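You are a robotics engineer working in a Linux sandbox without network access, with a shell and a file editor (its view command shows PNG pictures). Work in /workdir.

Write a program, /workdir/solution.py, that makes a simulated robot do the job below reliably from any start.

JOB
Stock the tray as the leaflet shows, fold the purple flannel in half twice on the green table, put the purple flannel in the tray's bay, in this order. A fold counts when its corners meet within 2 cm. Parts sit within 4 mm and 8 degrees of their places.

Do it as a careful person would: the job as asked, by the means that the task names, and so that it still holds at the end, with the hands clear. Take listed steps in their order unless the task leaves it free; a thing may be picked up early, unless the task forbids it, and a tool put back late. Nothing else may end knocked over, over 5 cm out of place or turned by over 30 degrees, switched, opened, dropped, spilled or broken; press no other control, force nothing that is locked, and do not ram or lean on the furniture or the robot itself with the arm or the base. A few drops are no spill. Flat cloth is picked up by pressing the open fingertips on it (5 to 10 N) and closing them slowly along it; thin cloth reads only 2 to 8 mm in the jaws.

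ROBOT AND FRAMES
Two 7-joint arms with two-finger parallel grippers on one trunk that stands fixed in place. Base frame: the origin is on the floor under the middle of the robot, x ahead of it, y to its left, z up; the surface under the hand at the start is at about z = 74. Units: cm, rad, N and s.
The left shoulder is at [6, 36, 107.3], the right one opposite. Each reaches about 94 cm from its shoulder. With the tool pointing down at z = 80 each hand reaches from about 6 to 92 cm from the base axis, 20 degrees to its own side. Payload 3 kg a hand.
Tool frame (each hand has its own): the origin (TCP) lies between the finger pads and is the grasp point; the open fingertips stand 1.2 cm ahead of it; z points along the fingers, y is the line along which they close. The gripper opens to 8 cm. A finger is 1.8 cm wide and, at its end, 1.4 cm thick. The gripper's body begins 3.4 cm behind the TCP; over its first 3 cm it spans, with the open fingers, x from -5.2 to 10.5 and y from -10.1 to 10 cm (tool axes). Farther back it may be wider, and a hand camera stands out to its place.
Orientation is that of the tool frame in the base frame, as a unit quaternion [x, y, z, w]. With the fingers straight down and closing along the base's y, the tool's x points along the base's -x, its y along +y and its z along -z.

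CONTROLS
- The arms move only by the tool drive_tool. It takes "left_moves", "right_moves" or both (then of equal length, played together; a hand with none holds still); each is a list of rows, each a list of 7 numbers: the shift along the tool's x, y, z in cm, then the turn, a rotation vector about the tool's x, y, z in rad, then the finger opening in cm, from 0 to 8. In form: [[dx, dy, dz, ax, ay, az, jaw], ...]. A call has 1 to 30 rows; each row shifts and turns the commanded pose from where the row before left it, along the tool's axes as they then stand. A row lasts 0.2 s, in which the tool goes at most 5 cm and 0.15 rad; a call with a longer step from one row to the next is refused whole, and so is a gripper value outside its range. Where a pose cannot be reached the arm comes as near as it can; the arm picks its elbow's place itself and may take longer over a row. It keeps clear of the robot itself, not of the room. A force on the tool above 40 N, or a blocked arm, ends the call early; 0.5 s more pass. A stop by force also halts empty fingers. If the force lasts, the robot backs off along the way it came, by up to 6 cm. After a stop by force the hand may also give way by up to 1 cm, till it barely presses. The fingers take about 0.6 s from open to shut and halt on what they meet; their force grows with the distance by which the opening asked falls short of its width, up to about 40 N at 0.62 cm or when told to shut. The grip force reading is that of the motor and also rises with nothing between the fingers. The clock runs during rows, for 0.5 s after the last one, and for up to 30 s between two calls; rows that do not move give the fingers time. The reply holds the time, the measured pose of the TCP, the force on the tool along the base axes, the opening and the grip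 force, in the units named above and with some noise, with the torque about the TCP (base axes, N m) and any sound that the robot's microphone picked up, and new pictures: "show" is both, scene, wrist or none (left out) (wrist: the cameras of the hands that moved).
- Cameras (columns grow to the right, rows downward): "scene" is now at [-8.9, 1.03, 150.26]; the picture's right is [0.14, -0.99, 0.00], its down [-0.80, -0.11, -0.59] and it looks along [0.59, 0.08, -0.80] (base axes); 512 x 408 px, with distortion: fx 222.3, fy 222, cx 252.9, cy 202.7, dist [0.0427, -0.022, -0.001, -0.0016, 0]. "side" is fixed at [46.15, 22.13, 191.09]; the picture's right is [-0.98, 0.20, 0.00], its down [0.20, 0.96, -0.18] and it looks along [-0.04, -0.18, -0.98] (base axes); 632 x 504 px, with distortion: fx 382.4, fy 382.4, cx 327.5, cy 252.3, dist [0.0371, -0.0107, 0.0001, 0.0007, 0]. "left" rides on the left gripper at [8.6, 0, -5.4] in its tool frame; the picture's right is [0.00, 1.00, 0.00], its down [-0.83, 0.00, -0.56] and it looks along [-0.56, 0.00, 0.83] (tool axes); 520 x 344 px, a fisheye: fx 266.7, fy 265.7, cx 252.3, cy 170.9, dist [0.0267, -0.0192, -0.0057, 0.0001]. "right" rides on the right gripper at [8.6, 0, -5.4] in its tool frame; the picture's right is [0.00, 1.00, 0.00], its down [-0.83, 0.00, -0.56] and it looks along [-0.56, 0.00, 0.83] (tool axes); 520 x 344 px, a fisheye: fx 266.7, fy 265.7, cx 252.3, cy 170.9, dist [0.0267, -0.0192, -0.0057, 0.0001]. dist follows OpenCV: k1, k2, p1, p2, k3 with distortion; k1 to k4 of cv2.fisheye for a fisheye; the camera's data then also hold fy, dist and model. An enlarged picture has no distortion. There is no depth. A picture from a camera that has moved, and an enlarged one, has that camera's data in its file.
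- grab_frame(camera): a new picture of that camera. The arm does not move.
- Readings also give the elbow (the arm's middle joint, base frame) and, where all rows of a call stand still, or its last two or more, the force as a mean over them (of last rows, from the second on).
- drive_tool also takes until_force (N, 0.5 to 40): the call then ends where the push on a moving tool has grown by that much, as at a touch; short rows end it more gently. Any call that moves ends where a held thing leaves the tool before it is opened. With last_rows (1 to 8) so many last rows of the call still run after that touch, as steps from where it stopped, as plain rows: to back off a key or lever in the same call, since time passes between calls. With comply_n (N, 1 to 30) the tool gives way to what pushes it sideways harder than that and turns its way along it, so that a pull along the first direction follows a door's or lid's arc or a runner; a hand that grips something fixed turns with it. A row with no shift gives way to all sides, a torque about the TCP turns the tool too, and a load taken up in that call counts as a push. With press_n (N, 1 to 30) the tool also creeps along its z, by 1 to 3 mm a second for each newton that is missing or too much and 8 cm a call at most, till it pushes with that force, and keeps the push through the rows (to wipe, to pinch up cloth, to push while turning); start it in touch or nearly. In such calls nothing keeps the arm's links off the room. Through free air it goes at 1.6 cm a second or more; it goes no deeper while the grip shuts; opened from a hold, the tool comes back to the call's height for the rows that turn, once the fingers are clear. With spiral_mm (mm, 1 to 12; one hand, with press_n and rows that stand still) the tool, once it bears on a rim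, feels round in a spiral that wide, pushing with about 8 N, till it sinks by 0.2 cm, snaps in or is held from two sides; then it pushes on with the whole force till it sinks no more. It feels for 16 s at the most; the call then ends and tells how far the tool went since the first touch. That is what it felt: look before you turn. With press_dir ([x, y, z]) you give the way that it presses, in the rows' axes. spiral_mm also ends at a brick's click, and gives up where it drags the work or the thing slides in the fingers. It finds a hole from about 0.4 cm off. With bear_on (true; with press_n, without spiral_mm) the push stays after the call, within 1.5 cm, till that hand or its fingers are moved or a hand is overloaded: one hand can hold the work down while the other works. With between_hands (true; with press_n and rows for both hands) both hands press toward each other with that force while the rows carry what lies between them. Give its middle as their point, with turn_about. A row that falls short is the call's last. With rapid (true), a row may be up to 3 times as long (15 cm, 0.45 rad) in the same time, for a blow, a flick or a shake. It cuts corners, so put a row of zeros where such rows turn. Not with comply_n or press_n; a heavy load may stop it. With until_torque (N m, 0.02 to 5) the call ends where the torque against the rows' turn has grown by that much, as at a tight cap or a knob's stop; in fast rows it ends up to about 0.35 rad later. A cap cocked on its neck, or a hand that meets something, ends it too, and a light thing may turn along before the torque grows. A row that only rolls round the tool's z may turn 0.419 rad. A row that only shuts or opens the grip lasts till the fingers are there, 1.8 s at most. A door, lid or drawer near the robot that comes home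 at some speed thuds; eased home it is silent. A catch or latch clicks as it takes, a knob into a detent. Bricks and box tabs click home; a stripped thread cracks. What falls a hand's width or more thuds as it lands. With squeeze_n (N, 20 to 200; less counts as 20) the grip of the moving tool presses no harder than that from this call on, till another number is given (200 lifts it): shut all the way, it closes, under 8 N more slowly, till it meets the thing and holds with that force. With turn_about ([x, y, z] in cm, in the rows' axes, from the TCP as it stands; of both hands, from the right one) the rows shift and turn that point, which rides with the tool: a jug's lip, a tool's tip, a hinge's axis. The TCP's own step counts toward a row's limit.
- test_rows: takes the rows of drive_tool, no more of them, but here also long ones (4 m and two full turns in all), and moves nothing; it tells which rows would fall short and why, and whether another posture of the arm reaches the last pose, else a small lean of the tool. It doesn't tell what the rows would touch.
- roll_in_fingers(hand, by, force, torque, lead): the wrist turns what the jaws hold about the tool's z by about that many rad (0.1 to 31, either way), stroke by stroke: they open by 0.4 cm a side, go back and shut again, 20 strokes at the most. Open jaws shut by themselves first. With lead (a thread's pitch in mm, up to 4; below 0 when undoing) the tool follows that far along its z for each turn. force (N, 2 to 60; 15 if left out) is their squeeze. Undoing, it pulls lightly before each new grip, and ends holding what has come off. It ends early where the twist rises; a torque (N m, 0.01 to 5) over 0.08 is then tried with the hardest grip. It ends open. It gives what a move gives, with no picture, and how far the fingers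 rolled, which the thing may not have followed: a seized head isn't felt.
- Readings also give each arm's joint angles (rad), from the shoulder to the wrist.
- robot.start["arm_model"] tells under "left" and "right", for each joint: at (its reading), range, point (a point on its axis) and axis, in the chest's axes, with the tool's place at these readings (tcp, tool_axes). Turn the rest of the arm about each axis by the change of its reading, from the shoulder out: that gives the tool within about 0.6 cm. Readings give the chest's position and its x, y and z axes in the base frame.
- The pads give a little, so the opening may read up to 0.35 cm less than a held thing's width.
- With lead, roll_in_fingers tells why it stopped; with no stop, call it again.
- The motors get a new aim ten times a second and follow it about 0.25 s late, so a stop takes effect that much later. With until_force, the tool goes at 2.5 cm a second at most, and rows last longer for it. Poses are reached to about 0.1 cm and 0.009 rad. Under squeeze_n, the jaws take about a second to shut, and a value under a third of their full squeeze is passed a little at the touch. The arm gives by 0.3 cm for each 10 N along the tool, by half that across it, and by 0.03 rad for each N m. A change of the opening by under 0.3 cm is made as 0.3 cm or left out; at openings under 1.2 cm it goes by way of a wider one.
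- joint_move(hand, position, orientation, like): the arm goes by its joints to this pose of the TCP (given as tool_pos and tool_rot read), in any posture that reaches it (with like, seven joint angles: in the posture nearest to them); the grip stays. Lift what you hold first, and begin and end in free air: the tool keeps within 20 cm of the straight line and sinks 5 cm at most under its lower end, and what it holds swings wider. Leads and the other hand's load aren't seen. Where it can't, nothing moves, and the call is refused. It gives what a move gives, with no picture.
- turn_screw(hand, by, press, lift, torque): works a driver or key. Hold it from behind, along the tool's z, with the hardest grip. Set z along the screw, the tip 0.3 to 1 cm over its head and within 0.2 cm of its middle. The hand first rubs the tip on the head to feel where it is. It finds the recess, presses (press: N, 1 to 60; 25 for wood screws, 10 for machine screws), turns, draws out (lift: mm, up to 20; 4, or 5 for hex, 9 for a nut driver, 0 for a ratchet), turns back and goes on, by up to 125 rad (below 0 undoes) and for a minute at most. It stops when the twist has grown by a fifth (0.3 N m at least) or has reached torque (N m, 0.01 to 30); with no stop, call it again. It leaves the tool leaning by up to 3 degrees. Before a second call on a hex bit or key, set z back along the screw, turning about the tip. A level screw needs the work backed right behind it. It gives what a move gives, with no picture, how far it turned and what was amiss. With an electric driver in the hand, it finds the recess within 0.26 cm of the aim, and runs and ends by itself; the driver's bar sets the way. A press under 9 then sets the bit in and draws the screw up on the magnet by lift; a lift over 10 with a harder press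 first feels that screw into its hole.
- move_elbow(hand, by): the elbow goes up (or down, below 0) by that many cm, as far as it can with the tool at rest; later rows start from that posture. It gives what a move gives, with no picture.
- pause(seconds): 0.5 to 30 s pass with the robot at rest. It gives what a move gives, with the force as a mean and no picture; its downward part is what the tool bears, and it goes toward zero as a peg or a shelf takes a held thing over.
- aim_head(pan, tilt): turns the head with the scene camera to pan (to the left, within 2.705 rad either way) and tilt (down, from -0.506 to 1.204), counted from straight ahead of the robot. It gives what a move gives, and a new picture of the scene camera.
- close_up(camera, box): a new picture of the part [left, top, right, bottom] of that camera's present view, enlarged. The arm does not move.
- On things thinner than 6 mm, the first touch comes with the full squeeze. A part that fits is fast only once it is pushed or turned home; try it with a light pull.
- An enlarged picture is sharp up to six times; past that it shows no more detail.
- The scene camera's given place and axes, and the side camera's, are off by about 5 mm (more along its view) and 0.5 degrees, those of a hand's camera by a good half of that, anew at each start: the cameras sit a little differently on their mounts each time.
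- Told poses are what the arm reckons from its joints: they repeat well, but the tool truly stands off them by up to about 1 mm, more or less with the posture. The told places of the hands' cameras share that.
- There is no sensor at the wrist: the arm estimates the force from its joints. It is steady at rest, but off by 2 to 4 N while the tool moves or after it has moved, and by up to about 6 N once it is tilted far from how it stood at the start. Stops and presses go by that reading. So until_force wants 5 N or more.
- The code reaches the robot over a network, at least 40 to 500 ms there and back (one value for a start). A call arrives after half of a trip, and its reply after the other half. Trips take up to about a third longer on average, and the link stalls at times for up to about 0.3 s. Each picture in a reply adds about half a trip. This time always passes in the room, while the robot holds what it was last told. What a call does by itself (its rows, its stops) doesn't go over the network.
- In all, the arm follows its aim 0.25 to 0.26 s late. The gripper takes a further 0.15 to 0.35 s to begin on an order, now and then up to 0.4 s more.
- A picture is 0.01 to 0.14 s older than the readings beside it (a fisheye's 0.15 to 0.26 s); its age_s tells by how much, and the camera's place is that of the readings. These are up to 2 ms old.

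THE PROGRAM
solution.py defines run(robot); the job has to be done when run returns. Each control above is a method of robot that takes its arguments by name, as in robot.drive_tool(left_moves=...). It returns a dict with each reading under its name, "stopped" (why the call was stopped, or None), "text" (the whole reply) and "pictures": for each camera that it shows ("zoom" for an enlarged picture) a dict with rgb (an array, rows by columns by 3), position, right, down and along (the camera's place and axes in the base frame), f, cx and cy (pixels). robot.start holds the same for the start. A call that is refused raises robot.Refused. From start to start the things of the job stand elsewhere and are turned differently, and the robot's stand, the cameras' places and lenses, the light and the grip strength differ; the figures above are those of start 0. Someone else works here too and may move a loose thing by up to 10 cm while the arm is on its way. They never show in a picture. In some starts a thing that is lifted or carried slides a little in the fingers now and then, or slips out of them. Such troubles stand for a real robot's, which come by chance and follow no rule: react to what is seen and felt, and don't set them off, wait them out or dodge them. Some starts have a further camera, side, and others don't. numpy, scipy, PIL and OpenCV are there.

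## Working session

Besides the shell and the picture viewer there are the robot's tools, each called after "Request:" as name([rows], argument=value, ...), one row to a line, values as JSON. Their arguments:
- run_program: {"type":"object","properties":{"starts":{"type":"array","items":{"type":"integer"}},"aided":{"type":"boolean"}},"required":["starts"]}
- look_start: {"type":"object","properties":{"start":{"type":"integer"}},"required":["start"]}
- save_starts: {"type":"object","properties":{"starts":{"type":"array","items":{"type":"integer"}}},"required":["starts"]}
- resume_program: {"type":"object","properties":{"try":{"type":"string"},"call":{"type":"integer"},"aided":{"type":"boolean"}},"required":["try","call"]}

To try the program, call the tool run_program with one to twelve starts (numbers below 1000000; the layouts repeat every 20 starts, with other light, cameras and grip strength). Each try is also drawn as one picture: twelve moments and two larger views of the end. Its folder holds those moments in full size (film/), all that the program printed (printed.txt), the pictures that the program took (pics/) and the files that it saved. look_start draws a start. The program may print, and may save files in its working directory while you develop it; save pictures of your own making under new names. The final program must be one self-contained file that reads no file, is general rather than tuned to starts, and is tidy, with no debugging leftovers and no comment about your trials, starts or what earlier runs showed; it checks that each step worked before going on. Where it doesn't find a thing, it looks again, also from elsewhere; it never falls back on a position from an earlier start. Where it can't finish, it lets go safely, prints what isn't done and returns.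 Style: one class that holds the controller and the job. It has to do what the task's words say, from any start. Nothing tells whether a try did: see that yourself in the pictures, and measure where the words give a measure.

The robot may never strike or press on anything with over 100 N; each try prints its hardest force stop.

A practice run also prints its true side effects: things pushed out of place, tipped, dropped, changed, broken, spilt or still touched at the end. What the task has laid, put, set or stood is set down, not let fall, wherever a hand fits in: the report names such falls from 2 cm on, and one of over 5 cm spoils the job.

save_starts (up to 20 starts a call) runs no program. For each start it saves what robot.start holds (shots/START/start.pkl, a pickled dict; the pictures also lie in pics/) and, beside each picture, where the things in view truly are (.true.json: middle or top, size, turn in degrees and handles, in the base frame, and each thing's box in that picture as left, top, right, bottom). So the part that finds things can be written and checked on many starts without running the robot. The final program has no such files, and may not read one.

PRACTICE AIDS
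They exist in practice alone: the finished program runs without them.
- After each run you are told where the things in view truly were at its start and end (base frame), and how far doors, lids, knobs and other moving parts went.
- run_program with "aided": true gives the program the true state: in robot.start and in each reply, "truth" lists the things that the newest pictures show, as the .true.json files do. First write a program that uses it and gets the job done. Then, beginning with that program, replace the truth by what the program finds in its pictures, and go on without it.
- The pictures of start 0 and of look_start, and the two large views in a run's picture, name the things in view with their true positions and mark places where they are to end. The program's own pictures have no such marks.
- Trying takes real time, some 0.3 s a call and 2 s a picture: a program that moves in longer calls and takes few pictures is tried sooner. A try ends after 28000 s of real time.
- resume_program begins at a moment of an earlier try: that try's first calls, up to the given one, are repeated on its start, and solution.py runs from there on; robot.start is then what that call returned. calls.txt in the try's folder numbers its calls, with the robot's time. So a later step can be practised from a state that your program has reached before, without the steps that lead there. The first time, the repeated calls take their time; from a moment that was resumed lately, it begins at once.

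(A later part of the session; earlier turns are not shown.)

```bash
cd /workdir; cat src/a_vision.py
```

```text
"""Stocks the welcome tray as the leaflet shows, folds the flannel twice and lays it in the tray's bay.

Lengths are in cm and angles in degrees; a pose is a 4x4 matrix, in the base frame unless said otherwise.
"""
import itertools
from types import SimpleNamespace

import cv2
import numpy as np
from numpy.linalg import inv, norm
from scipy.ndimage import gaussian_filter1d, maximum_filter1d
from scipy.optimize import linear_sum_assignment
from scipy.spatial.transform import Rotation

TABLE = 74.0
UP = np.array([0.0, 0.0, 1.0])


# ---------------------------------------------------------------- geometry

def unit(v):
    v = np.asarray(v, float)
    return v / (norm(v, axis=-1, keepdims=True) + 1e-12)


def heading(v):
    return np.degrees(np.arctan2(v[1], v[0]))


def bearing(angle):
    return np.array([np.cos(np.radians(angle)), np.sin(np.radians(angle))])


def wrap(angle, about=0.0, period=360.0):
    return (angle - about + period / 2) % period - period / 2 + about


def at(xy, z):
    """The point or points xy at the height z."""
    xy = np.asarray(xy, float)[..., :2]
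    return np.concatenate([xy, np.full(xy.shape[:-1] + (1,), z)], -1)


def grid(*axes):
    return np.stack(np.meshgrid(*axes, indexing='ij'), -1).astype(float)


def span(half, step):
    return np.arange(-round(half / step), round(half / step) + 1) * step


def pose(place=(0, 0, 0), turn=(0, 0, 0)):
    X = np.eye(4)
    X[:3, :3] = Rotation.from_rotvec(np.radians(turn)).as_matrix()
    X[:3, 3] = place
    return X


def standing(xy, yaw, z=TABLE):
    return pose(at(xy, z), (0, 0, yaw))


def apply(X, points):
    return np.asarray(points, float) @ X[:3, :3].T + X[:3, 3]


def raised(X, by):
    return pose((0, 0, by)) @ X


def tilt_of(X):
    return np.degrees(np.arccos(np.clip(X[2, 2], -1, 1)))


def apart(A, B):
    """The distance and the angle between two poses."""
    return norm(A[:3, 3] - B[:3, 3]), np.degrees(Rotation.from_matrix(A[:3, :3].T @ B[:3, :3]).magnitude())


def hand_pose(place, yaw, lean=(0, 0)):
    """Fingers down, the hand camera looking toward yaw, then the fingertips swung by the level vector lean."""
    return pose(place, (lean[1], -lean[0], 0)) @ pose(turn=(0, 0, yaw)) @ pose(turn=(0, 180, 0))


def yaw_and_lean(X):
    lean = unit(X[:2, 2]) * (180 - tilt_of(X))
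    return heading(-(pose(turn=(-lean[1], lean[0], 0)) @ X)[:3, 0]), lean


def ring(a, b, corner, z, count=32):
    """A level rectangle of half sides a and b with rounded corners; a circle when all three are equal."""
    u = bearing((np.arange(count) + 0.5) * 360 / count).T
    return at(np.sign(u) * (np.array([a, b]) - corner) + corner * u, z)


def disc(radius, z):
    return ring(radius, radius, radius, z)


def trace(corners, count, closed=True):
    """Evenly spaced points along a polygon, with their tangents."""
    corners = np.asarray(corners, float)
    if closed:
        corners = np.vstack([corners, corners[:1]])
    steps = np.diff(corners, axis=0)
    ends = np.cumsum(norm(steps, axis=1))
    way = (np.arange(count) + 0.5) / count * ends[-1]
    side = np.searchsorted(ends, way)
    tangents = unit(steps)[side]
    return corners[side + 1] - (ends[side] - way)[:, None] * tangents, tangents


def joined(lines):
    return np.vstack([line[0] for line in lines]), np.vstack([line[1] for line in lines])


def box_distance(box, points):
    X, low, high = box
    local = apply(inv(X), points)
    return norm(np.maximum(np.maximum(low - local, local - high), 0), axis=-1)


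def hidden(eye, points, boxes, margin=0.15):
    """Which points lie in or behind one of the boxes (pose, low corner, high corner), seen from eye."""
    covered = np.zeros(points.shape[:-1], bool)
    for X, low, high in boxes:
        start = apply(inv(X), eye)
        ray = apply(inv(X), points) - start + 1e-9
        a, b = (np.array(low) - margin - start) / ray, (np.array(high) + margin - start) / ray
        enter, leave = np.minimum(a, b).max(-1), np.maximum(a, b).min(-1)
        covered |= (enter < leave) & (enter < 1) & (leave > 0)
    return covered


# ---------------------------------------------------------------- the things of the job

def make_shape(pieces, rims, half, height):
    """A part: convex pieces and top rims about the middle of its foot; its long side or label points along x."""
    pieces = [np.vstack(rings) for rings in pieces]
    wall = [ring(half[0], half[1], min(half[1], 0.8 if half[0] > half[1] else 9), z, 16)
            for z in np.linspace(0, height, int(height) + 2)]
    return SimpleNamespace(pieces=pieces, rims=rims, half=half, height=height, round=half[0] == half[1],
                           low=np.array([-half[0], -half[1], 0]), high=np.array([*half, height]),
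                           middle=np.array([0, 0, height / 2]), skin=np.vstack(wall))


BOTTLE = make_shape([[disc(1.25, 0), disc(1.32, 0.1), disc(1.32, 6), disc(1, 6.7)], [disc(1, 6.7), disc(1, 8)]],
                    [disc(1, 8)], (1.33, 1.33), 8)
TUMBLER = make_shape([[disc(2.45, 0), disc(2.7, 8)]], [disc(2.7, 8), disc(2.44, 8)], (2.7, 2.7), 8)
DISH = make_shape([[ring(3.5, 2.3, 0.8, 0), ring(3.65, 2.45, 0.9, 0.25), ring(3.7, 2.5, 0.9, 2)]],
                  [ring(3.7, 2.5, 0.9, 2), ring(3.44, 2.24, 0.65, 2)], (3.7, 2.5), 2)
SOAP = make_shape([[ring(2.8 - inset, 1.8 - inset, 0.6 - inset, z) for inset, z in
                    ((0.45, 0), (0.13, 0.13), (0, 0.45), (0, 1.95), (0.13, 2.27), (0.45, 2.4))]], [], (2.8, 1.8), 2.4)
BOTTLES = ('yellow', 'black', 'pink', 'green')
SHAPES = {**dict.fromkeys(BOTTLES, BOTTLE), 'tumbler': TUMBLER, 'dish': DISH, 'soap': SOAP}
LABEL_ARC, LABEL_RADIUS, LABEL_LOW, LABEL_HIGH = 73, 1.35, 2.5, 5.5

# The tray's frame lies under its middle, with x from the front to the back and the bottles' holes toward +y.
FLOOR, DECK, WALL = 0.6, 2.2, 2.8
HOLES = [(x, 15.1) for x in (-8.1, -2.7, 2.7, 8.1)]
TUMBLER_HOLE, RECESS, BAY = (5.2, 8.1), (-5.0, 8.12), (0.0, -7.15)
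TRAY_EDGES = joined(
    [trace(disc(1.43, DECK) + at(hole, 0), 20) for hole in HOLES]
    + [trace(disc(2.6, DECK) + at(TUMBLER_HOLE, 0), 32),
       trace(ring(3.82, 2.64, 0, 1.4, 4) + at(RECESS, 0), 28),
       trace(at([(-10.9, 17.9), (10.9, 17.9), (10.9, 4)], DECK), 28, closed=False),
       trace(at([(-11, 3), (-11, -18), (11, -18), (11, 3)], WALL), 45, closed=False),
       trace(at([(-10.45, -17), (-10.45, 3.05), (10, 3.05)], WALL), 28, closed=False),
       trace(at([(-10.9, 12.4), (0, 12.4), (0, 3.8)], DECK), 28, closed=False)])
TRAY_BLOCKS = (((-11, 12.4, 0), (11, 18, DECK)), ((0, 3, 0), (11, 12.4, DECK)), ((-11, 3, 0), (0, 12.4, 1.4)))
TRAY_SKIN = np.vstack([trace(at([(-11, 3.4), (-11, -18), (11, -18), (11, 3.4)], WALL), 90)[0],
                       at(grid(span(11, 1), np.arange(13, 18.5)), DECK).reshape(-1, 3),
                       at(grid(np.arange(12), np.arange(4, 13)), DECK).reshape(-1, 3),
                       at(grid(np.arange(-11, 0), np.arange(4, 13)), 1.4).reshape(-1, 3)])

# The leaflet's frame lies at the middle of its foot, with x toward its back; FACE turns that frame into its face.
FACE = pose(turn=(0, 28, 0))
FACE_HALF, FACE_HEIGHT = 21.0, 29.8
FACE_CORNERS = apply(FACE, [(0, FACE_HALF, 0), (0, -FACE_HALF, 0), (0, -FACE_HALF, FACE_HEIGHT),
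                            (0, FACE_HALF, FACE_HEIGHT)])
LEAFLET_SKIN = apply(FACE, grid([0], span(FACE_HALF, 1.5), np.linspace(0, FACE_HEIGHT, 21)).reshape(-1, 3))

SIDE = 30.0
OUTLINE_STEP = 0.2

# Mean and spread of log(red / green), log(blue / green) and log(brightness), each taken relative to the table's.
COLOURS = {
    'table': ((0, 0, -0.1), (0.04, 0.05, 0.45)),
    'yellow': ((0.26, -0.9, 0.15), (0.07, 0.25, 0.4)),
    'black': ((0.07, 0.06, -1.25), (0.07, 0.1, 0.4)),
    'pink': ((0.5, 0.18, 0.15), (0.15, 0.08, 0.35)),
    'green': ((-0.45, -0.38, -0.35), (0.17, 0.13, 0.45)),
    'tumbler': ((-0.35, 0.35, -0.6), (0.22, 0.16, 0.8)),
    'dish': ((0.11, 0.08, 0.25), (0.04, 0.05, 0.3)),
    'soap': ((0.19, -0.12, 0.35), (0.04, 0.06, 0.28)),
    'wood': ((0.35, -0.4, -0.1), (0.09, 0.14, 0.55)),
    'flannel': ((0.38, 0.6, -0.5), (0.12, 0.17, 0.7)),
    'floor': ((0.6, -0.08, -0.6), (0.12, 0.1, 0.45)),
}
TABLE_COLOUR = np.array([-0.11, -0.15, 5.0], np.float32)


def hand_boxes(X, gap):
    """Boxes around the fingers, then the palm, then the rest of a hand at X."""
    boxes = []
    for wide, thick, near, far in ((0.95, 1.5, -0.6, 1.2), (1.05, 2.1, -1.8, -0.6), (1.1, 2.7, -3.4, -1.8)):
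        boxes.append((X, (-wide, gap / 2, near), (wide, gap / 2 + thick, far)))
        boxes.append((X, (-wide, -gap / 2 - thick, near), (wide, -gap / 2, far)))
    return boxes + [(X, (-3.2, -10.2, -12), (3.2, 10.2, -3.4)), (X, (-5.2, -5, -22), (5.2, 5, -3.4)),
                    (X, (0, -5, -12), (10.5, 5, -3.4))]


# ---------------------------------------------------------------- pictures

def log_colour(rgb):
    level = np.log(np.asarray(rgb, np.float32) + 6)
    return np.stack([level[..., 0] - level[..., 1], level[..., 2] - level[..., 1], level.max(-1)], -1)


def relative_colour(view):
    """The picture's colours relative to that of the green table, which takes the camera's cast out."""
    colour = log_colour(cv2.GaussianBlur(view.rgb, (0, 0), 0.6))
    points = at(grid(np.arange(35, 100), np.arange(-70, 60)), TABLE)
    on_table = sample(colour, project(view, points))[in_sight(view, points)]
    table = TABLE_COLOUR
    for colours, width in ((on_table, (0.1, 0.22, 0.9)), (on_table, (0.05, 0.08, 0.6)), (colour, (0.04, 0.07, 0.5))):
        green = colours[(abs(colours - table) < width).all(-1)]
        if len(green) > 100:
            table = np.median(green, axis=0)
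    return colour - table


def colour_maps(colour):
    """For each colour of the job, how likely each pixel is to show it."""
    odds = {name: np.exp(-0.5 * (((colour - np.float32(mean)) / np.float32(spread)) ** 2).sum(-1))
            for name, (mean, spread) in COLOURS.items()}
    total = sum(odds.values()) + 0.003
    return {name: odd / total for name, odd in odds.items()}


def make_view(picture, mount, boxes=()):
    """mount is the camera's true offset and turn from its told place; boxes are what stands in its way."""
    rgb = np.ascontiguousarray(picture['rgb'], np.uint8)
    view = SimpleNamespace(picture=picture, rgb=rgb, mount=mount, boxes=list(boxes),
                           tone=cv2.GaussianBlur(np.sqrt(rgb.astype(np.float32) / 255 + 0.01), (0, 0), 0.8))
    view.eye = camera_frame(view)[0]
    view.colour = relative_colour(view)
    view.colours = colour_maps(view.colour)
    return view


def camera_frame(view):
    told = np.array([view.picture[axis] for axis in ('right', 'down', 'along')], float)
    return view.picture['position'] + view.mount[:3] @ told, pose(turn=view.mount[3:])[:3, :3] @ told


def project(view, points):
    eye, axes = camera_frame(view)
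    x, y, z = np.moveaxis((np.asarray(points, float) - eye) @ axes.T, -1, 0)
    lens = view.picture
    k = lens.get('dist')
    if lens.get('model') == 'fisheye':
        r = np.hypot(x, y) + 1e-9
        t = np.minimum(np.arctan2(r, z), 1.4)
        scale = t * (1 + t ** 2 * (k[0] + t ** 2 * (k[1] + t ** 2 * (k[2] + t ** 2 * k[3])))) / r
        a, b = x * scale, y * scale
    else:
        a, b = x / np.maximum(z, 0.1), y / np.maximum(z, 0.1)
        if k is not None:
            r2 = np.minimum(a * a + b * b, 3)
            scale = 1 + r2 * (k[0] + r2 * (k[1] + r2 * k[4]))
            a, b = (a * scale + 2 * k[2] * a * b + k[3] * (r2 + 2 * a * a),
                    b * scale + k[2] * (r2 + 2 * b * b) + 2 * k[3] * a * b)
    return np.stack([lens['cx'] + lens['f'] * a, lens['cy'] + lens.get('fy', lens['f']) * b], -1)


def sample(image, pixels):
    rows = pixels.reshape(-1, pixels.shape[-2], 2).astype(np.float32)
    values = cv2.remap(image, rows, None, cv2.INTER_LINEAR, borderMode=cv2.BORDER_REPLICATE)
    return values.reshape(pixels.shape[:-1] + image.shape[2:])


def in_picture(view, pixels):
    return ((pixels > 4) & (pixels < np.array(view.rgb.shape[1::-1]) - 5)).all(-1)


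def in_sight(view, points, boxes=()):
    return in_picture(view, project(view, points)) & ~hidden(view.eye, points, view.boxes + list(boxes))


def share(view, name, points, boxes=()):
    """How likely the view shows that colour at each point; zero where it can't see the point."""
    return sample(view.colours[name], project(view, points)) * in_sight(view, points, boxes)


def pixels_and_normals(view, points, tangents):
    pixels = project(view, points)
    along = unit(project(view, points + 0.05 * tangents) - pixels)
    return pixels, np.stack([-along[:, 1], along[:, 0]], 1)


def nearest_edges(view, points, tangents, reach):
    """For points of a line, the picture's edge within reach pixels across it: places, normals and weights."""
    pixels, normals = pixels_and_normals(view, points, tangents)
    offsets = span(reach + 1, 0.5)
    across = pixels[:, None] + offsets[None, :, None] * normals[:, None]
    along = normals[:, None, ::-1] * (1, -1)
    profile = sum(sample(view.tone, across + step * along) for step in (-1.5, 0, 1.5)) / 3
    slope = norm(profile[:, 2:] - profile[:, :-2], axis=-1)
    before, here, after, offsets = slope[:, :-2], slope[:, 1:-1], slope[:, 2:], offsets[2:-2]
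    merit = here * np.exp(-0.5 * (offsets / reach) ** 2) * (here >= before) * (here >= after)
    best = np.arange(len(points)), merit.argmax(1)
    bend = np.minimum(before[best] - 2 * here[best] + after[best], -1e-6)
    shift = offsets[best[1]] + np.clip(0.25 * (before[best] - after[best]) / bend, -0.5, 0.5)
    return pixels + shift[:, None] * normals, normals, np.minimum(here[best] / 0.03, 1) * (merit[best] > 0)


def fit_edges(views, lines, place, spread, reaches, boxes=()):
    """Robust least squares of a model's lines on the edges in the views.

    place(x) gives the model's pose for the parameters x, which are expected at zero within spread, and
    lines(view, pose) its lines. Returns x and the share of the lines in sight that found their edge.
    """
    spread = np.array(spread, float)
    x, support = np.zeros(len(spread)), 0.0
    for reach in reaches:
        X = place(x)
        matches = []
        for view in views:
            points, tangents = lines(view, X)
            seen = in_sight(view, apply(X, points), boxes)
            if seen.sum() > 5:
                points, tangents = points[seen], tangents[seen]
                matches.append((view, points, *nearest_edges(view, apply(X, points), tangents @ X[:3, :3].T, reach)))
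        if not matches:
            return x, 0.0

        def misses(trial):
            Y = place(trial)
            return np.concatenate([((project(m[0], apply(Y, m[1])) - m[2]) * m[3]).sum(1) for m in matches])

        strength, miss = np.concatenate([m[4] for m in matches]), misses(x)
        slopes = np.stack([(misses(x + step) - miss) * 100 for step in np.diag(spread) / 100], 1)
        change = np.zeros(len(x))
        for _ in range(6):
            weight = strength / (1 + ((miss + slopes @ change) / (0.3 * reach)) ** 2)
            change = -np.linalg.solve(slopes.T @ (weight[:, None] * slopes) + np.eye(len(x)),
                                      slopes.T @ (weight * miss) + x / spread)
        x = x + change * spread
        support = (strength * (abs(misses(x)) < 1.2)).sum() / max(len(miss), 30)
    return x, support


def fit_flat(views, lines, X, reaches, spread=(0.5, 0.5, 4), boxes=()):
    """Fits the place and yaw of a thing that rests at about X."""
    def place(x):
        return pose(X[:3, 3] + at(x, 0), (0, 0, x[2])) @ pose(-X[:3, 3]) @ X

    x, support = fit_edges(views, lines, place, spread, reaches, boxes)
    return place(x), support


def search(view, lines, poses, shifts, colour=None, middle=None, boxes=()):
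    """Tries each pose with each shift; returns the best by contrast across its lines and colour within them."""
    best = (-1.0, poses[0])
    step = np.sort(norm(shifts - shifts[0], axis=1))[1]
    for X in poses:
        points, tangents = lines(view, X)
        points, tangents = apply(X, points), tangents @ X[:3, :3].T
        seen = ~hidden(view.eye, points, view.boxes + list(boxes))
        if seen.sum() < 10:
            continue
        points, tangents = points[seen], tangents[seen]
        across = pixels_and_normals(view, points, tangents)[1]
        across *= max(1.2, 0.7 * step * view.picture['f'] / norm(points.mean(0) - view.eye))
        pixels = project(view, points + shifts[:, None])
        merit = np.minimum(norm(sample(view.tone, pixels + across) - sample(view.tone, pixels - across), axis=-1)
                           / 0.15, 1)
        if colour:
            inner = 0.75 * points + 0.25 * apply(X, middle) + shifts[:, None]
            merit = 0.6 * merit + 0.4 * sample(view.colours[colour], project(view, inner))
        inside = in_picture(view, pixels)
        merit = (merit * inside).sum(1) / np.maximum(inside.sum(1), 0.6 * len(seen))
        if merit.max() > best[0]:
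            best = (merit.max(), pose(shifts[merit.argmax()]) @ X)
    return best


def level_shifts(half, step):
    return at(grid(span(half, step), span(half, step)).reshape(-1, 2), 0)


def part_lines(shape, label=False):
    """The lines function of a part: its outline, the rims that face the eye and perhaps its label's edges."""
    def lines(view, X):
        eye = apply(inv(X), view.eye)
        look = unit(shape.middle - eye)
        plane = np.linalg.svd(look[None])[2][1:]

        def flat(points):
            return ((points - eye) @ plane.T / ((points - eye) @ look)[:, None] * 1000).astype(np.float32)

        found, nearer = [], []
        for piece in sorted(shape.pieces, key=lambda piece: norm(piece.mean(0) - eye)):
            hull = piece[cv2.convexHull(flat(piece), returnPoints=False).ravel()]
            points, tangents = trace(hull, int(np.clip(8 * np.ptp(piece, axis=0).max(), 24, 56)))
            free = [all(cv2.pointPolygonTest(other, tuple(map(float, p)), False) < 0 for other in nearer)
                    for p in flat(points)]
            found.append((points[free], tangents[free]))
            nearer.append(flat(hull))
        found += [trace(rim, 28) for rim in shape.rims if eye[2] > rim[0, 2] + 0.5]
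        if label:
            arc = LABEL_RADIUS * bearing(np.linspace(-LABEL_ARC, LABEL_ARC, 20)).T
            points, tangents = trace(np.vstack([at(arc, LABEL_LOW), at(arc[::-1], LABEL_HIGH)]), 60)
            facing = (unit(points[:, :2]) * unit(eye[:2] - points[:, :2])).sum(1) > 0.35
            found.append((points[facing], tangents[facing]))
        return joined(found)
    return lines


def tray_lines(view, X):
    return TRAY_EDGES


def label_votes(view, X, boxes=()):
    """For each whole degree, how well the view agrees with the label of the bottle at X facing that way."""
    angles = np.arange(360.0)
    around = LABEL_RADIUS * bearing(angles).T

    def band(heights):
        points = apply(X, np.stack([at(around, z) for z in heights]))
        return np.median(sample(view.tone, project(view, points)), axis=0), in_sight(view, points, boxes).all(0)

    (paper, paper_seen), (bare, bare_seen) = band(np.linspace(4.4, 5.3, 10)), band(np.linspace(5.68, 5.9, 3))
    facing = (unit(around) * unit(apply(inv(X), view.eye)[:2] - around)).sum(1) > 0.35
    vote = np.clip(((paper - bare).max(1) - 0.07) / 0.04, -1, 1) * (facing & paper_seen & bare_seen)
    return np.where(abs(wrap(angles[:, None] - angles)) < LABEL_ARC, 1, -1) @ vote


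def label_turn(votes):
    """The turn that the votes ask for, and how far off it may be."""
    likely = np.flatnonzero(votes >= votes.max() - 4)
    turn = heading(bearing(likely).sum(1))
    return turn, abs(wrap(likely - turn)).max()


def resting_poses(shape, xy, z, fallen):
    """The ways in which a part can rest with its middle over xy."""
    if not fallen:
        return [standing(xy, yaw, z) for yaw in ([0] if shape.round else range(0, 180, 10))]
    if shape.round:
        return [standing(xy, yaw, z + shape.half[1]) @ pose(turn=(0, 90, 0)) @ pose(-shape.middle)
                for yaw in range(0, 360, 12)]
    return [standing(xy, yaw, z + shape.half[1]) @ pose(turn=(90, 0, 0)) @ pose(-shape.middle)
            for yaw in range(0, 180, 10)]


def colour_spots(view, name, centre, half, boxes=()):
    """Places on the table, best first, where the view shows a patch of that part's colour and size."""
    shape, cell = SHAPES[name], 0.4
    points = at(grid(span(half[0], cell), span(half[1], cell)) + centre[:2], TABLE + 0.6 * shape.height)
    pixels, seen = project(view, points), in_sight(view, points, boxes)
    own = sample(view.colours[name], pixels) * seen
    ground = sample(view.colours['table'] + view.colours['wood'] + view.colours['flannel'], pixels)
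    size = 0.6 * shape.half[1] / cell
    merit = ((cv2.GaussianBlur(own, (0, 0), size) - cv2.GaussianBlur(own, (0, 0), 3.5 * size))
             * np.minimum(cv2.GaussianBlur(ground, (0, 0), 3 / cell) / 0.5, 1))
    peaks = np.argwhere((merit == cv2.dilate(merit, np.ones((15, 15), np.uint8))) & (merit > 0.08))
    return [points[tuple(peak)][:2] for peak in sorted(peaks, key=lambda peak: -merit[tuple(peak)])[:3]]


def fit_part(view, name, X, boxes=()):
    """The merit, from 0 to 1, and the fitted pose of a part that rests at about X."""
    shape = SHAPES[name]
    X, support = fit_flat([view], part_lines(shape), X, (5, 4, 3, 2), (0.4, 0.4, 4), boxes)
    merit = search(view, part_lines(shape), [X], level_shifts(0.1, 0.1), name, shape.middle, boxes)[0]
    return (merit + support) / 2, X


def match_part(view, name, xy, z, fallen=False, boxes=()):
    """Like fit_part for a part that rests near xy, turned in any way."""
    shape = SHAPES[name]
    lines = part_lines(shape)
    X = search(view, lines, resting_poses(shape, xy, z, fallen), level_shifts(2.1, 0.3), name, shape.middle, boxes)[1]
    X = search(view, lines, [X], level_shifts(0.4, 0.1), name, shape.middle, boxes)[1]
    return fit_part(view, name, X, boxes)


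def match_leaning(view, name, resting, z, boxes=()):
    """Like match_part for a part that has one end on the level z and the other propped up."""
    shape = SHAPES[name]
    lines, middle, poses = part_lines(shape), apply(resting, shape.middle), []
    for yaw, way, lean in itertools.product(span(20, 10), range(0, 360, 45), (16, 32)):
        X = pose(middle, at(lean * bearing(way), 0)) @ pose(turn=(0, 0, yaw)) @ pose(-middle) @ resting
        poses.append(raised(X, z - apply(X, np.vstack(shape.pieces))[:, 2].min()))
    start = search(view, lines, poses, level_shifts(2.1, 0.3), name, shape.middle, boxes)[1]
    middle = apply(start, shape.middle)

    def place(x):
        return pose(middle + x[:3], x[3:]) @ pose(-middle) @ start

    X = place(fit_edges([view], lines, place, (0.4, 0.4, 0.2, 6, 6, 6), (6, 5, 4, 3, 2), boxes)[0])
    return fit_part(view, name, X, boxes)


def find_tray(view):
    """Fits the tray's edges to the largest patch of wood, which glare may make as pale as the soap."""
    cell = 0.4
    points = at(grid(np.arange(15, 110, cell), np.arange(-70, 75, cell)), TABLE + DECK)
    wood = np.uint8(share(view, 'wood', points) + share(view, 'soap', points) > 0.4)
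    wood = cv2.morphologyEx(wood, cv2.MORPH_CLOSE, np.ones((3, 3), np.uint8))
    count, labels, stats, _ = cv2.connectedComponentsWithStats(
        cv2.morphologyEx(wood, cv2.MORPH_OPEN, np.ones((13, 13), np.uint8)))
    if count < 2:
        return None
    patch = points[labels == 1 + stats[1:, cv2.CC_STAT_AREA].argmax()][:, :2]
    centre, _, angle = cv2.minAreaRect(np.float32(patch))
    poses = [standing(centre, angle + quarter + turn) for quarter in (0, 90, 180, 270) for turn in span(8, 2)]
    X, support = fit_flat([view], tray_lines, search(view, tray_lines, poses, level_shifts(8, 0.5))[1], (3, 2, 2))
    return X if support > 0.4 else None


def find_leaflet(view):
    """Looks for a sheet of the leaflet's size, paler and less green than what lies around it."""
    paper = np.float32((abs(view.colour - (0.17, 0.04, 0.2)) < (0.11, 0.17, 0.7)).all(-1))
    edge, tangents = trace(FACE_CORNERS, 40)
    outward = np.cross(FACE[:3, 0], tangents)
    outward *= np.sign((edge - edge.mean(0)) @ outward[0])[0]
    best = (0.35, None)
    feet = at(grid(np.arange(45, 110, 1.2), np.arange(-45, 65, 1.2)).reshape(-1, 1, 2), TABLE)
    for yaw in span(36, 4):
        inner, outer = (sample(paper, project(view, feet + apply(pose(turn=(0, 0, yaw)), edge + way * outward)))
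                        for way in (-0.9, 1.5))
        merit = (inner - outer).mean(1)
        if merit.max() > best[0]:
            best = (merit.max(), standing(feet[merit.argmax(), 0], yaw))
    if best[1] is None:
        return None
    return fit_flat([view], lambda view, X: trace(FACE_CORNERS, 80), best[1], (3, 2), (1, 1, 3))[0]


def read_leaflet(view, leaflet):
    """The bottles from the front hole to the back one, by the dots in the leaflet's drawing from above."""
    points = apply(leaflet @ FACE, grid([0], span(FACE_HALF, 0.1), np.arange(0, FACE_HEIGHT, 0.1))[0])
    colour = log_colour(sample(view.rgb, project(view, points)))
    colour -= np.median(colour[colour[..., 2] > np.percentile(colour[..., 2], 60)], axis=0)
    brown = np.uint8((colour[..., 0] > 0.15) & (colour[..., 1] < -0.25))
    brown = cv2.morphologyEx(cv2.morphologyEx(brown, cv2.MORPH_CLOSE, np.ones((5, 5), np.uint8)),
                             cv2.MORPH_OPEN, np.ones((3, 3), np.uint8))
    count, _, stats, _ = cv2.connectedComponentsWithStats(brown)
    if count < 2:
        return None
    front, right, depth, width, _ = stats[1 + stats[1:, cv2.CC_STAT_AREA].argmax()]
    if abs(width / depth - 36 / 22) > 0.2:
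        return None
    dots = []
    for x, y in HOLES:
        row, column = int(right + (y + 18) / 36 * width), int(front + (x + 11) / 22 * depth)
        dots.append(np.median(colour[row - 1:row + 2, column - 1:column + 2].reshape(-1, 3), axis=0))
    inks = np.array([(0.2, -0.75, -0.4), (0, 0, -1.7), (0.5, 0.1, -0.4), (-0.5, -0.4, -1)])
    cost = norm((np.array(dots)[:, None] - inks) * (1, 1, 0.5), axis=-1)
    chosen = linear_sum_assignment(cost)[1]
    return [BOTTLES[i] for i in chosen] if cost[range(4), chosen].max() < 0.6 else None
```

```bash
cd /workdir; cat dv.py cv.py ik.py
```

```text
# view dumps: python3 dv.py run_dir 'regex' [max] -> v/a.png ; draws model lines
import sys,pickle,glob,re,cv2,numpy as np
src=open('src/a_vision.py').read()+(open('src/a2_cloth.py').read() if glob.glob('src/a2_cloth.py') else '')+open('src/b_plan.py').read();exec(src)
def load(f):
    d=pickle.load(open(f,'rb'));p=dict(d['picture']);p['rgb']=cv2.imdecode(p['rgb'],1);d['view']=make_view(p,d['mount'],d['boxes']);return d
def draw(d,z=1.5):
    v=d['view'];im=cv2.resize(v.rgb,None,fx=z,fy=z,interpolation=cv2.INTER_CUBIC)
    if d['X'] is not None and (d['name'] in SHAPES or d['name']=='tray'):
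        L=tray_lines if d['name']=='tray' else part_lines(SHAPES[d['name']])
        P=apply(d['X'],L(v,d['X'])[0]);s=in_sight(v,P)
        for q,ok in zip(project(v,P),s): cv2.circle(im,tuple(int(t) for t in (q+.5)*z),1,(255,0,0) if ok else (0,0,255),-1)
    return im
if __name__=='__main__':
    run=sys.argv[1];L=open(run+'/log.txt','rb').read();out=[]
    for f in sorted(glob.glob(run+'/d*.pkl')):
        n=pickle.load(open(f,'rb'))['line'];line=L[:n].decode().splitlines()[-1]
        if re.search(sys.argv[2],line+' '+f[-8:]):
            print(f[-8:],line[:100]);im=draw(load(f),1.2);cv2.putText(im,f[-8:-4],(5,20),0,.6,(255,255,0),2);out.append(im)
            if len(out)>=(int(sys.argv[3]) if len(sys.argv)>3 else 4): break
    while len(out)%2: out.append(out[0]*0)
    cv2.imwrite('v/a.png',np.vstack([np.hstack(out[i:i+2]) for i in range(0,len(out),2)])[...,::-1])
from dv import *
def show_cloth(v,C=None,size=50,px=9,centre=None,marks=()):
    o=flannel_outline(v)
    c=centre if centre is not None else o.middle if o is not None else v.eye[:2]
    xs=c[0]-span(size/2,1/px);ys=c[1]-span(size/2,1/px);P=project(v,at(grid(xs,ys),74.3));im=(sample(v.rgb,P)*in_picture(v,P)[...,None]).astype(np.uint8)
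    im=np.uint8(255*(im/255.)**.7)
    q=lambda p:(int((ys[0]-p[1])*px),int((xs[0]-p[0])*px))
    if o is not None:
        for p,s in zip(o.points[::2],o.seen[::2]): im[np.clip(q(p)[1],0,len(im)-1),np.clip(q(p)[0],0,len(im)-1)]=(255,255,0) if s else (0,0,255)
        K=outline_corners(o)
        for k in K: cv2.line(im,q(k.tip),q(k.tip+3*k.inward),(255,0,0),1);cv2.putText(im,'%.1f'%k.flaw,q(k.tip-2.5*k.inward+(0,1.5)),0,.45,(200,0,0),1)
        for a,b in flannel_edges(o,K): cv2.line(im,q(a.tip),q(b.tip),(0,255,255),1)
    if C is not None:
        for i,p in enumerate(C): cv2.circle(im,q(p),3,(0,255,0),1);cv2.putText(im,str(i),q(np.array(p[:2])+(-.3,-.6)),0,.4,(0,255,0),1)
    for p in marks: cv2.drawMarker(im,q(p),(255,128,0),0,8)
    return im
def mont(out,cols,f='v/a.png'):
    while len(out)%cols: out.append(out[0]*0)
    cv2.imwrite(f,np.vstack([np.hstack(out[i:i+cols]) for i in range(0,len(out),cols)])[...,::-1])
if __name__=='__main__':
    # python3 cv.py regex cols size run...
    out=[];size=int(sys.argv[3]);cols=int(sys.argv[2])
    for run in sys.argv[4:]:
        L=open(run+'/log.txt','rb').read()
        for f in sorted(glob.glob(run+'/d*.pkl')):
            d=pickle.load(open(f,'rb'));line=L[:d['line']].decode().splitlines()[-1]
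            if d['name']=='cloth' and re.search(sys.argv[1],line+' '+f[-8:]) and len(out)<24:
                d=load(f);t=d['truth'].get('purple flannel');im=show_cloth(d['view'],t and t['own_corners'],size,1500//cols/size,d.get('centre'),d.get('marks',()))
                cv2.putText(im,run.split('start')[-1]+' '+f[-7:-4]+line[:22],(3,14),0,.45,(0,0,0),1);out.append(im)
    mont(out,cols)
import pickle,numpy as np
exec(open('src/a_vision.py').read()+open('src/b_plan.py').read())
from scipy.optimize import least_squares
m=pickle.load(open('shots/0/start.pkl','rb'))['arm_model']['left']
q0=np.array(m['at']);R=np.array(m['range']);Pt=np.array(m['point'])+(0,0,107.31);Ax=unit(np.array(m['axis']))
T0=pose(np.array(m['tcp'])+(0,0,107.31));T0[:3,:3]=np.array(m['tool_axes']).T
def fk(q):
    X=np.eye(4);pts=[]
    for i in range(7):
        pts.append(apply(X,Pt[i]));X=X@pose(Pt[i],np.degrees(Ax[i]*(q[i]-q0[i])))@pose(-Pt[i])
    return X@T0,np.array(pts)
def ik(X,like,w=.02):
    def f(q):
        Y=fk(q)[0];return np.r_[(Y[:3,3]-X[:3,3])/10,Rotation.from_matrix(Y[:3,:3]@X[:3,:3].T).as_rotvec()*2,w*(q-like)*(1,1,3,1,1,1,1)]
    r=least_squares(f,np.clip(like,R[:,0]+.11,R[:,1]-.11),bounds=(R[:,0]+.1,R[:,1]-.1),max_nfev=40);return r.x,norm(r.fun[:6])
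if __name__=='__main__':
    np.set_printoptions(precision=1,suppress=True,linewidth=200)
    for p in ((38,10),(58,18),(45,-10)):
        az=heading(np.array(p)-(6,36));print(p)
        for rel in range(-180,180,30):
            X=hand_pose(at(p,79.3),az+rel,-70*bearing(az+rel));best=[]
            for j5 in(-1.3,0,1.3):
              for j7 in(-2.5,-.8,1):
                q,e=ik(X,np.array([-np.radians(az),.4,0,2,j5,1.2,j7]))
                if e<.02: best.append((abs(q[2])+abs(q[4])*.3,q))
            if best:
                q=min(best,key=lambda b:b[0])[1];pts=fk(q)[1];print(' yaw-az',rel,q,'elbow z %.0f wrist z %.0f'%(pts[3,2]-74,pts[4,2]-74),'model reach %.1f'%reach_margin('left',X))
            else: print(' yaw-az',rel,'none')
```

```bash
cd /workdir; for s in 50 51 52 53 54 55 56 57 58 59 60 61; do echo "== $s: $(grep -E '^(yellow|black|pink|green|tumbler|dish|soap) t' runs/025_start$s/log.txt | awk '{printf "%s@%d ", substr($1,1,3), $3}')"; done; grep -h -B1 -A0 'label turn' runs/025_start5[0-9]/log.txt runs/025_start6[01]/log.txt | grep -v '^--' | cut -c1-120 | grep 'label' | head -70
```

```text
== 50: yel@33 bla@72 pin@107 gre@149 yel@189 yel@196 yel@208 yel@216 yel@223 yel@230 tum@237 dis@260 dis@342 dis@420 dis@499 dis@577 dis@656 dis@734 
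== 51: yel@39 bla@71 pin@97 gre@122 tum@163 dis@189 soa@228 
== 52: yel@32 bla@63 pin@79 gre@107 bla@134 bla@147 tum@172 dis@194 soa@232 
== 53: yel@31 bla@62 pin@86 gre@111 yel@129 bla@164 pin@199 gre@242 tum@273 dis@296 soa@336 
== 54: yel@36 bla@74 pin@103 gre@139 tum@168 tum@181 dis@208 soa@251 
== 55: yel@36 bla@70 pin@101 gre@132 tum@159 dis@184 dis@280 soa@317 
== 56: yel@29 bla@55 pin@94 gre@125 yel@149 gre@178 tum@201 tum@222 dis@241 soa@276 
== 57: yel@31 bla@65 pin@104 gre@130 tum@168 dis@195 dis@285 soa@329 
== 58: yel@34 bla@70 pin@96 gre@129 yel@169 bla@199 tum@229 dis@254 soa@296 
== 59: yel@29 bla@66 pin@93 gre@120 tum@165 dis@187 soa@224 
== 60: yel@36 bla@82 pin@111 gre@149 yel@190 yel@219 tum@244 dis@268 dis@278 soa@319 soa@338 soa@370 
== 61: yel@39 bla@79 pin@123 gre@177 tum@206 dis@234 soa@286 
  label turn -2 doubt 2 E[-0.01  0.13  0.  ] y-2 t0/0
  label turn 15 doubt 5 E[-0.06  0.14  0.  ] y18 t0/0
  label turn -3 doubt 5 E[0.11 0.17 0.  ] y-4 t0/0
  label turn 1 doubt 2 E[-0.04  0.01  0.  ] y3 t0/0
  label turn -1 doubt 2 E[0.18 0.1  0.  ] y-2 t0/0
  label turn 4 doubt 8 E[ 0.   -0.11  0.  ] y-10 t0/0
  label turn -0 doubt 2 E[0.12 0.08 0.  ] y-1 t0/0
  label turn -0 doubt 2 E[0.08 0.15 0.  ] y-1 t0/0
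  label turn -2 doubt 2 E[ 0.09 -0.08  0.  ] y-2 t0/0
  label turn 23 doubt 11 E[0.04 0.06 0.  ] y25 t0/0
  label turn -2 doubt 1 E[ 0.05 -0.03  0.  ] y-2 t0/0
  label turn 3 doubt 2 E[0.15 0.03 0.  ] y4 t0/0
  label turn 25 doubt 4 E[-0.02 -0.01  0.  ] y28 t0/0
  label turn 0 doubt 11 E[0.   0.02 0.  ] y3 t0/0
  label turn -1 doubt 2 E[ 0.02 -0.02  0.  ] y-0 t0/0
  label turn -1 doubt 2 E[ 0.04 -0.2   0.  ] y1 t0/0
  label turn -2 doubt 2 E[-0.13  0.01  0.  ] y-0 t0/0
  label turn -0 doubt 2 E[-0.12 -0.06  0.  ] y0 t0/0
  label turn 2 doubt 2 E[-0.07 -0.04  0.  ] y0 t0/0
  label turn 0 doubt 2 E[-0.06 -0.07  0.  ] y2 t0/0
  label turn 4 doubt 3 E[-0.13 -0.07  0.  ] y4 t0/0
  label turn 1 doubt 2 E[ 0.01 -0.04  0.  ] y3 t0/0
  label turn 2 doubt 2 E[0.07 0.   0.  ] y4 t0/0
  label turn -0 doubt 2 E[-0.09 -0.07  0.  ] y3 t0/0
  label turn -0 doubt 2 E[-0.13 -0.09  0.  ] y1 t0/0
  label turn 0 doubt 1 E[ 0.06 -0.04  0.  ] y-2 t0/0
  label turn -3 doubt 3 E[-0.06 -0.19  0.  ] y-5 t0/0
  label turn 0 doubt 2 E[ 0.05 -0.22  0.  ] y2 t0/0
  label turn 1 doubt 2 E[-0.11 -0.18  0.  ] y3 t0/0
  label turn 1 doubt 2 E[ 0.02 -0.25  0.  ] y3 t0/0
  label turn 0 doubt 2 E[-0.04  0.2   0.  ] y-2 t0/0
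  label turn -1 doubt 3 E[-0.12  0.01  0.  ] y2 t0/0
  label turn -0 doubt 2 E[0.09 0.11 0.  ] y-2 t0/0
  label turn -1 doubt 2 E[-0.04 -0.04  0.  ] y1 t0/0
  label turn 1 doubt 2 E[ 0.15 -0.02  0.  ] y1 t0/0
  label turn -0 doubt 2 E[-0.04 -0.08  0.  ] y2 t0/0
  label turn -0 doubt 2 E[ 0.08 -0.05  0.  ] y3 t0/0
  label turn 0 doubt 2 E[0.07 0.13 0.  ] y-2 t0/0
  label turn -1 doubt 2 E[-0.11 -0.06  0.  ] y-1 t0/0
  label turn 0 doubt 2 E[ 0.02 -0.06  0.  ] y3 t0/0
  label turn -1 doubt 2 E[0.01 0.25 0.  ] y-1 t0/0
  label turn 0 doubt 2 E[0.02 0.06 0.  ] y2 t0/0
  label turn 2 doubt 3 E[-0.03  0.03  0.  ] y4 t0/0
  label turn -0 doubt 2 E[ 0.12 -0.04  0.  ] y-2 t0/0
  label turn 1 doubt 2 E[-0.04  0.    0.  ] y2 t0/0
  label turn -1 doubt 2 E[-0.04 -0.05  0.  ] y2 t0/0
  label turn -2 doubt 2 E[-0.17  0.19  0.  ] y-0 t0/0
  label turn -1 doubt 2 E[0.2  0.04 0.  ] y-2 t0/0
  label turn -2 doubt 2 E[ 0.1  -0.01  0.  ] y-4 t0/0
  label turn -3 doubt 2 E[ 0.11 -0.03  0.  ] y-3 t0/0
  label turn -1 doubt 2 E[0.24 0.01 0.  ] y-2 t0/0
```

```bash
cd /workdir; cat t11.py; cat t7.py | head -40; cat t13.py
```

```text
from dv import *
for f in ['runs/023_start34/d026.pkl','runs/023_start34/d030.pkl','runs/023_start37/d035.pkl','runs/023_start37/d039.pkl']:
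    d=load(f);o=flannel_outline(d['view']);K=outline_corners(o)
    print(f,d['tray'][:2,3],d['truth'].get('leaflet',{}).get('centre'))
    for edge in flannel_edges(o,K):
        ends = dict(zip(('right', 'left'), sorted(edge, key=lambda corner: corner.tip @ (-0.2, 1))))
        across = heading(ends['right'].tip - ends['left'].tip)
        yaws = {'left': across, 'right': across + 180}
        s=''
        for h,e in ends.items():
            X=pinch_pose(e.tip,e.inward,yaws[h],1)
            room=min(box_distance(b,apply(d['tray'],TRAY_SKIN)).min() for b in hand_boxes(X,4.5))
            s+=' %s %s yaw %.0f reach %.1f %.1f room %.1f'%(h,e.tip.round(),yaw_and_lean(X)[0],reach_margin(h,X),reach_margin(h,X@HOVER),room)
        print(s)
import sys,glob,pickle,re,os
os.makedirs('/tmp/w',exist_ok=True);S=open('solution.py').read();os.chdir('/tmp/w');exec(S);os.chdir('/workdir')
def log(*a): print(*a)
def dump(*a,**k): pass
def dumps(run,pat):
    L=open(run+'/log.txt','rb').read()
    for f in sorted(glob.glob(run+'/d*.pkl')):
        d=pickle.load(open(f,'rb'));line=L[:d['line']].decode().splitlines()[-1]
        if re.search(pat,line):
            p=dict(d['picture']);p['rgb']=cv2.imdecode(p['rgb'],1);d['view']=make_view(p,d['mount'],d['boxes']);TRUTH.update(d['truth'])
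            j=WelcomeTrayJob.__new__(WelcomeTrayJob);j.tray=d['tray'];j.parts=d['parts'];j.votes={};j.stocked=set();j.order=list(BOTTLES);d['job']=j
            yield f,line,d
if __name__=='__main__':
  for k in (29,31,32):
    n=0
    for f,line,d in dumps(f'runs/021_start{k}','sight (dish|soap) 0.[678]|tray 0.[0-6]'):
        j=d['job'];n+=1
        if n>7:break
        print(f[-8:],line[:60],'->',end='')
        if d['name']=='tray':
            j.sight_tray(d['view'],[(d['tool']['left'],(-3,-2,-1),(3,2,2.4))] if 'soap' not in j.parts else [])
        else:
            if apart(j.parts[d['name']],j.goal(d['name']))[0]<2: j.parts[d['name']]=j.goal(d['name'])
            j.sight(d['name'],d['view'])
from t12 import *
F=['024_start49/d032','024_start49/d045','024_start46/d026','024_start45/d030','024_start44/d002','024_start38/d021','024_start47/d024','024_start43/d041','024_start40/d034','024_start49/d033']
out=[]
for f in F+['H']*6:
    if f=='H':
        d=load(H.pop())
    else: d=load('runs/'+f+'.pkl')
    if d['name'] not in BOTTLES: continue
    t=d['truth'][NM[d['name']]];v=d['view'];X=standing(apply(d['X'],BOTTLE.middle)[:2],t['yaw']-90,t['centre'][2]-4);e=apply(inv(X),v.eye)
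    A=np.arange(-180,180,.5);P=apply(X,np.stack([at(1.34*bearing(A).T,z) for z in np.arange(6.5,1.5,-.04)]))
    im=sample(v.rgb,project(v,P)).copy();im[:,abs(wrap(A-heading(e)))>85]=0
    for a in (-73,73): im[-12:,int((a+180)*2)]=(255,0,0);im[:12,int((a+180)*2)]=(255,0,0)
    im[-6:,int((heading(e)+180)*2)-1:int((heading(e)+180)*2)+2]=(0,255,255);out.append(im)
    if 'H' not in globals():
        H=[]
        for run in ('runs/024_start40','runs/024_start46'):
            L=open(run+'/log.txt','rb').read()
            H+=[g for g in sorted(glob.glob(run+'/d*.pkl'))[:26] if 'held' in L[:pickle.load(open(g,'rb'))['line']].decode().splitlines()[-1]][1::2]
out=out[:len(out)//2*2]
cv2.imwrite('v/a.png',np.vstack([np.hstack(out[i:i+2]) for i in range(0,len(out),2)])[...,::-1])
```

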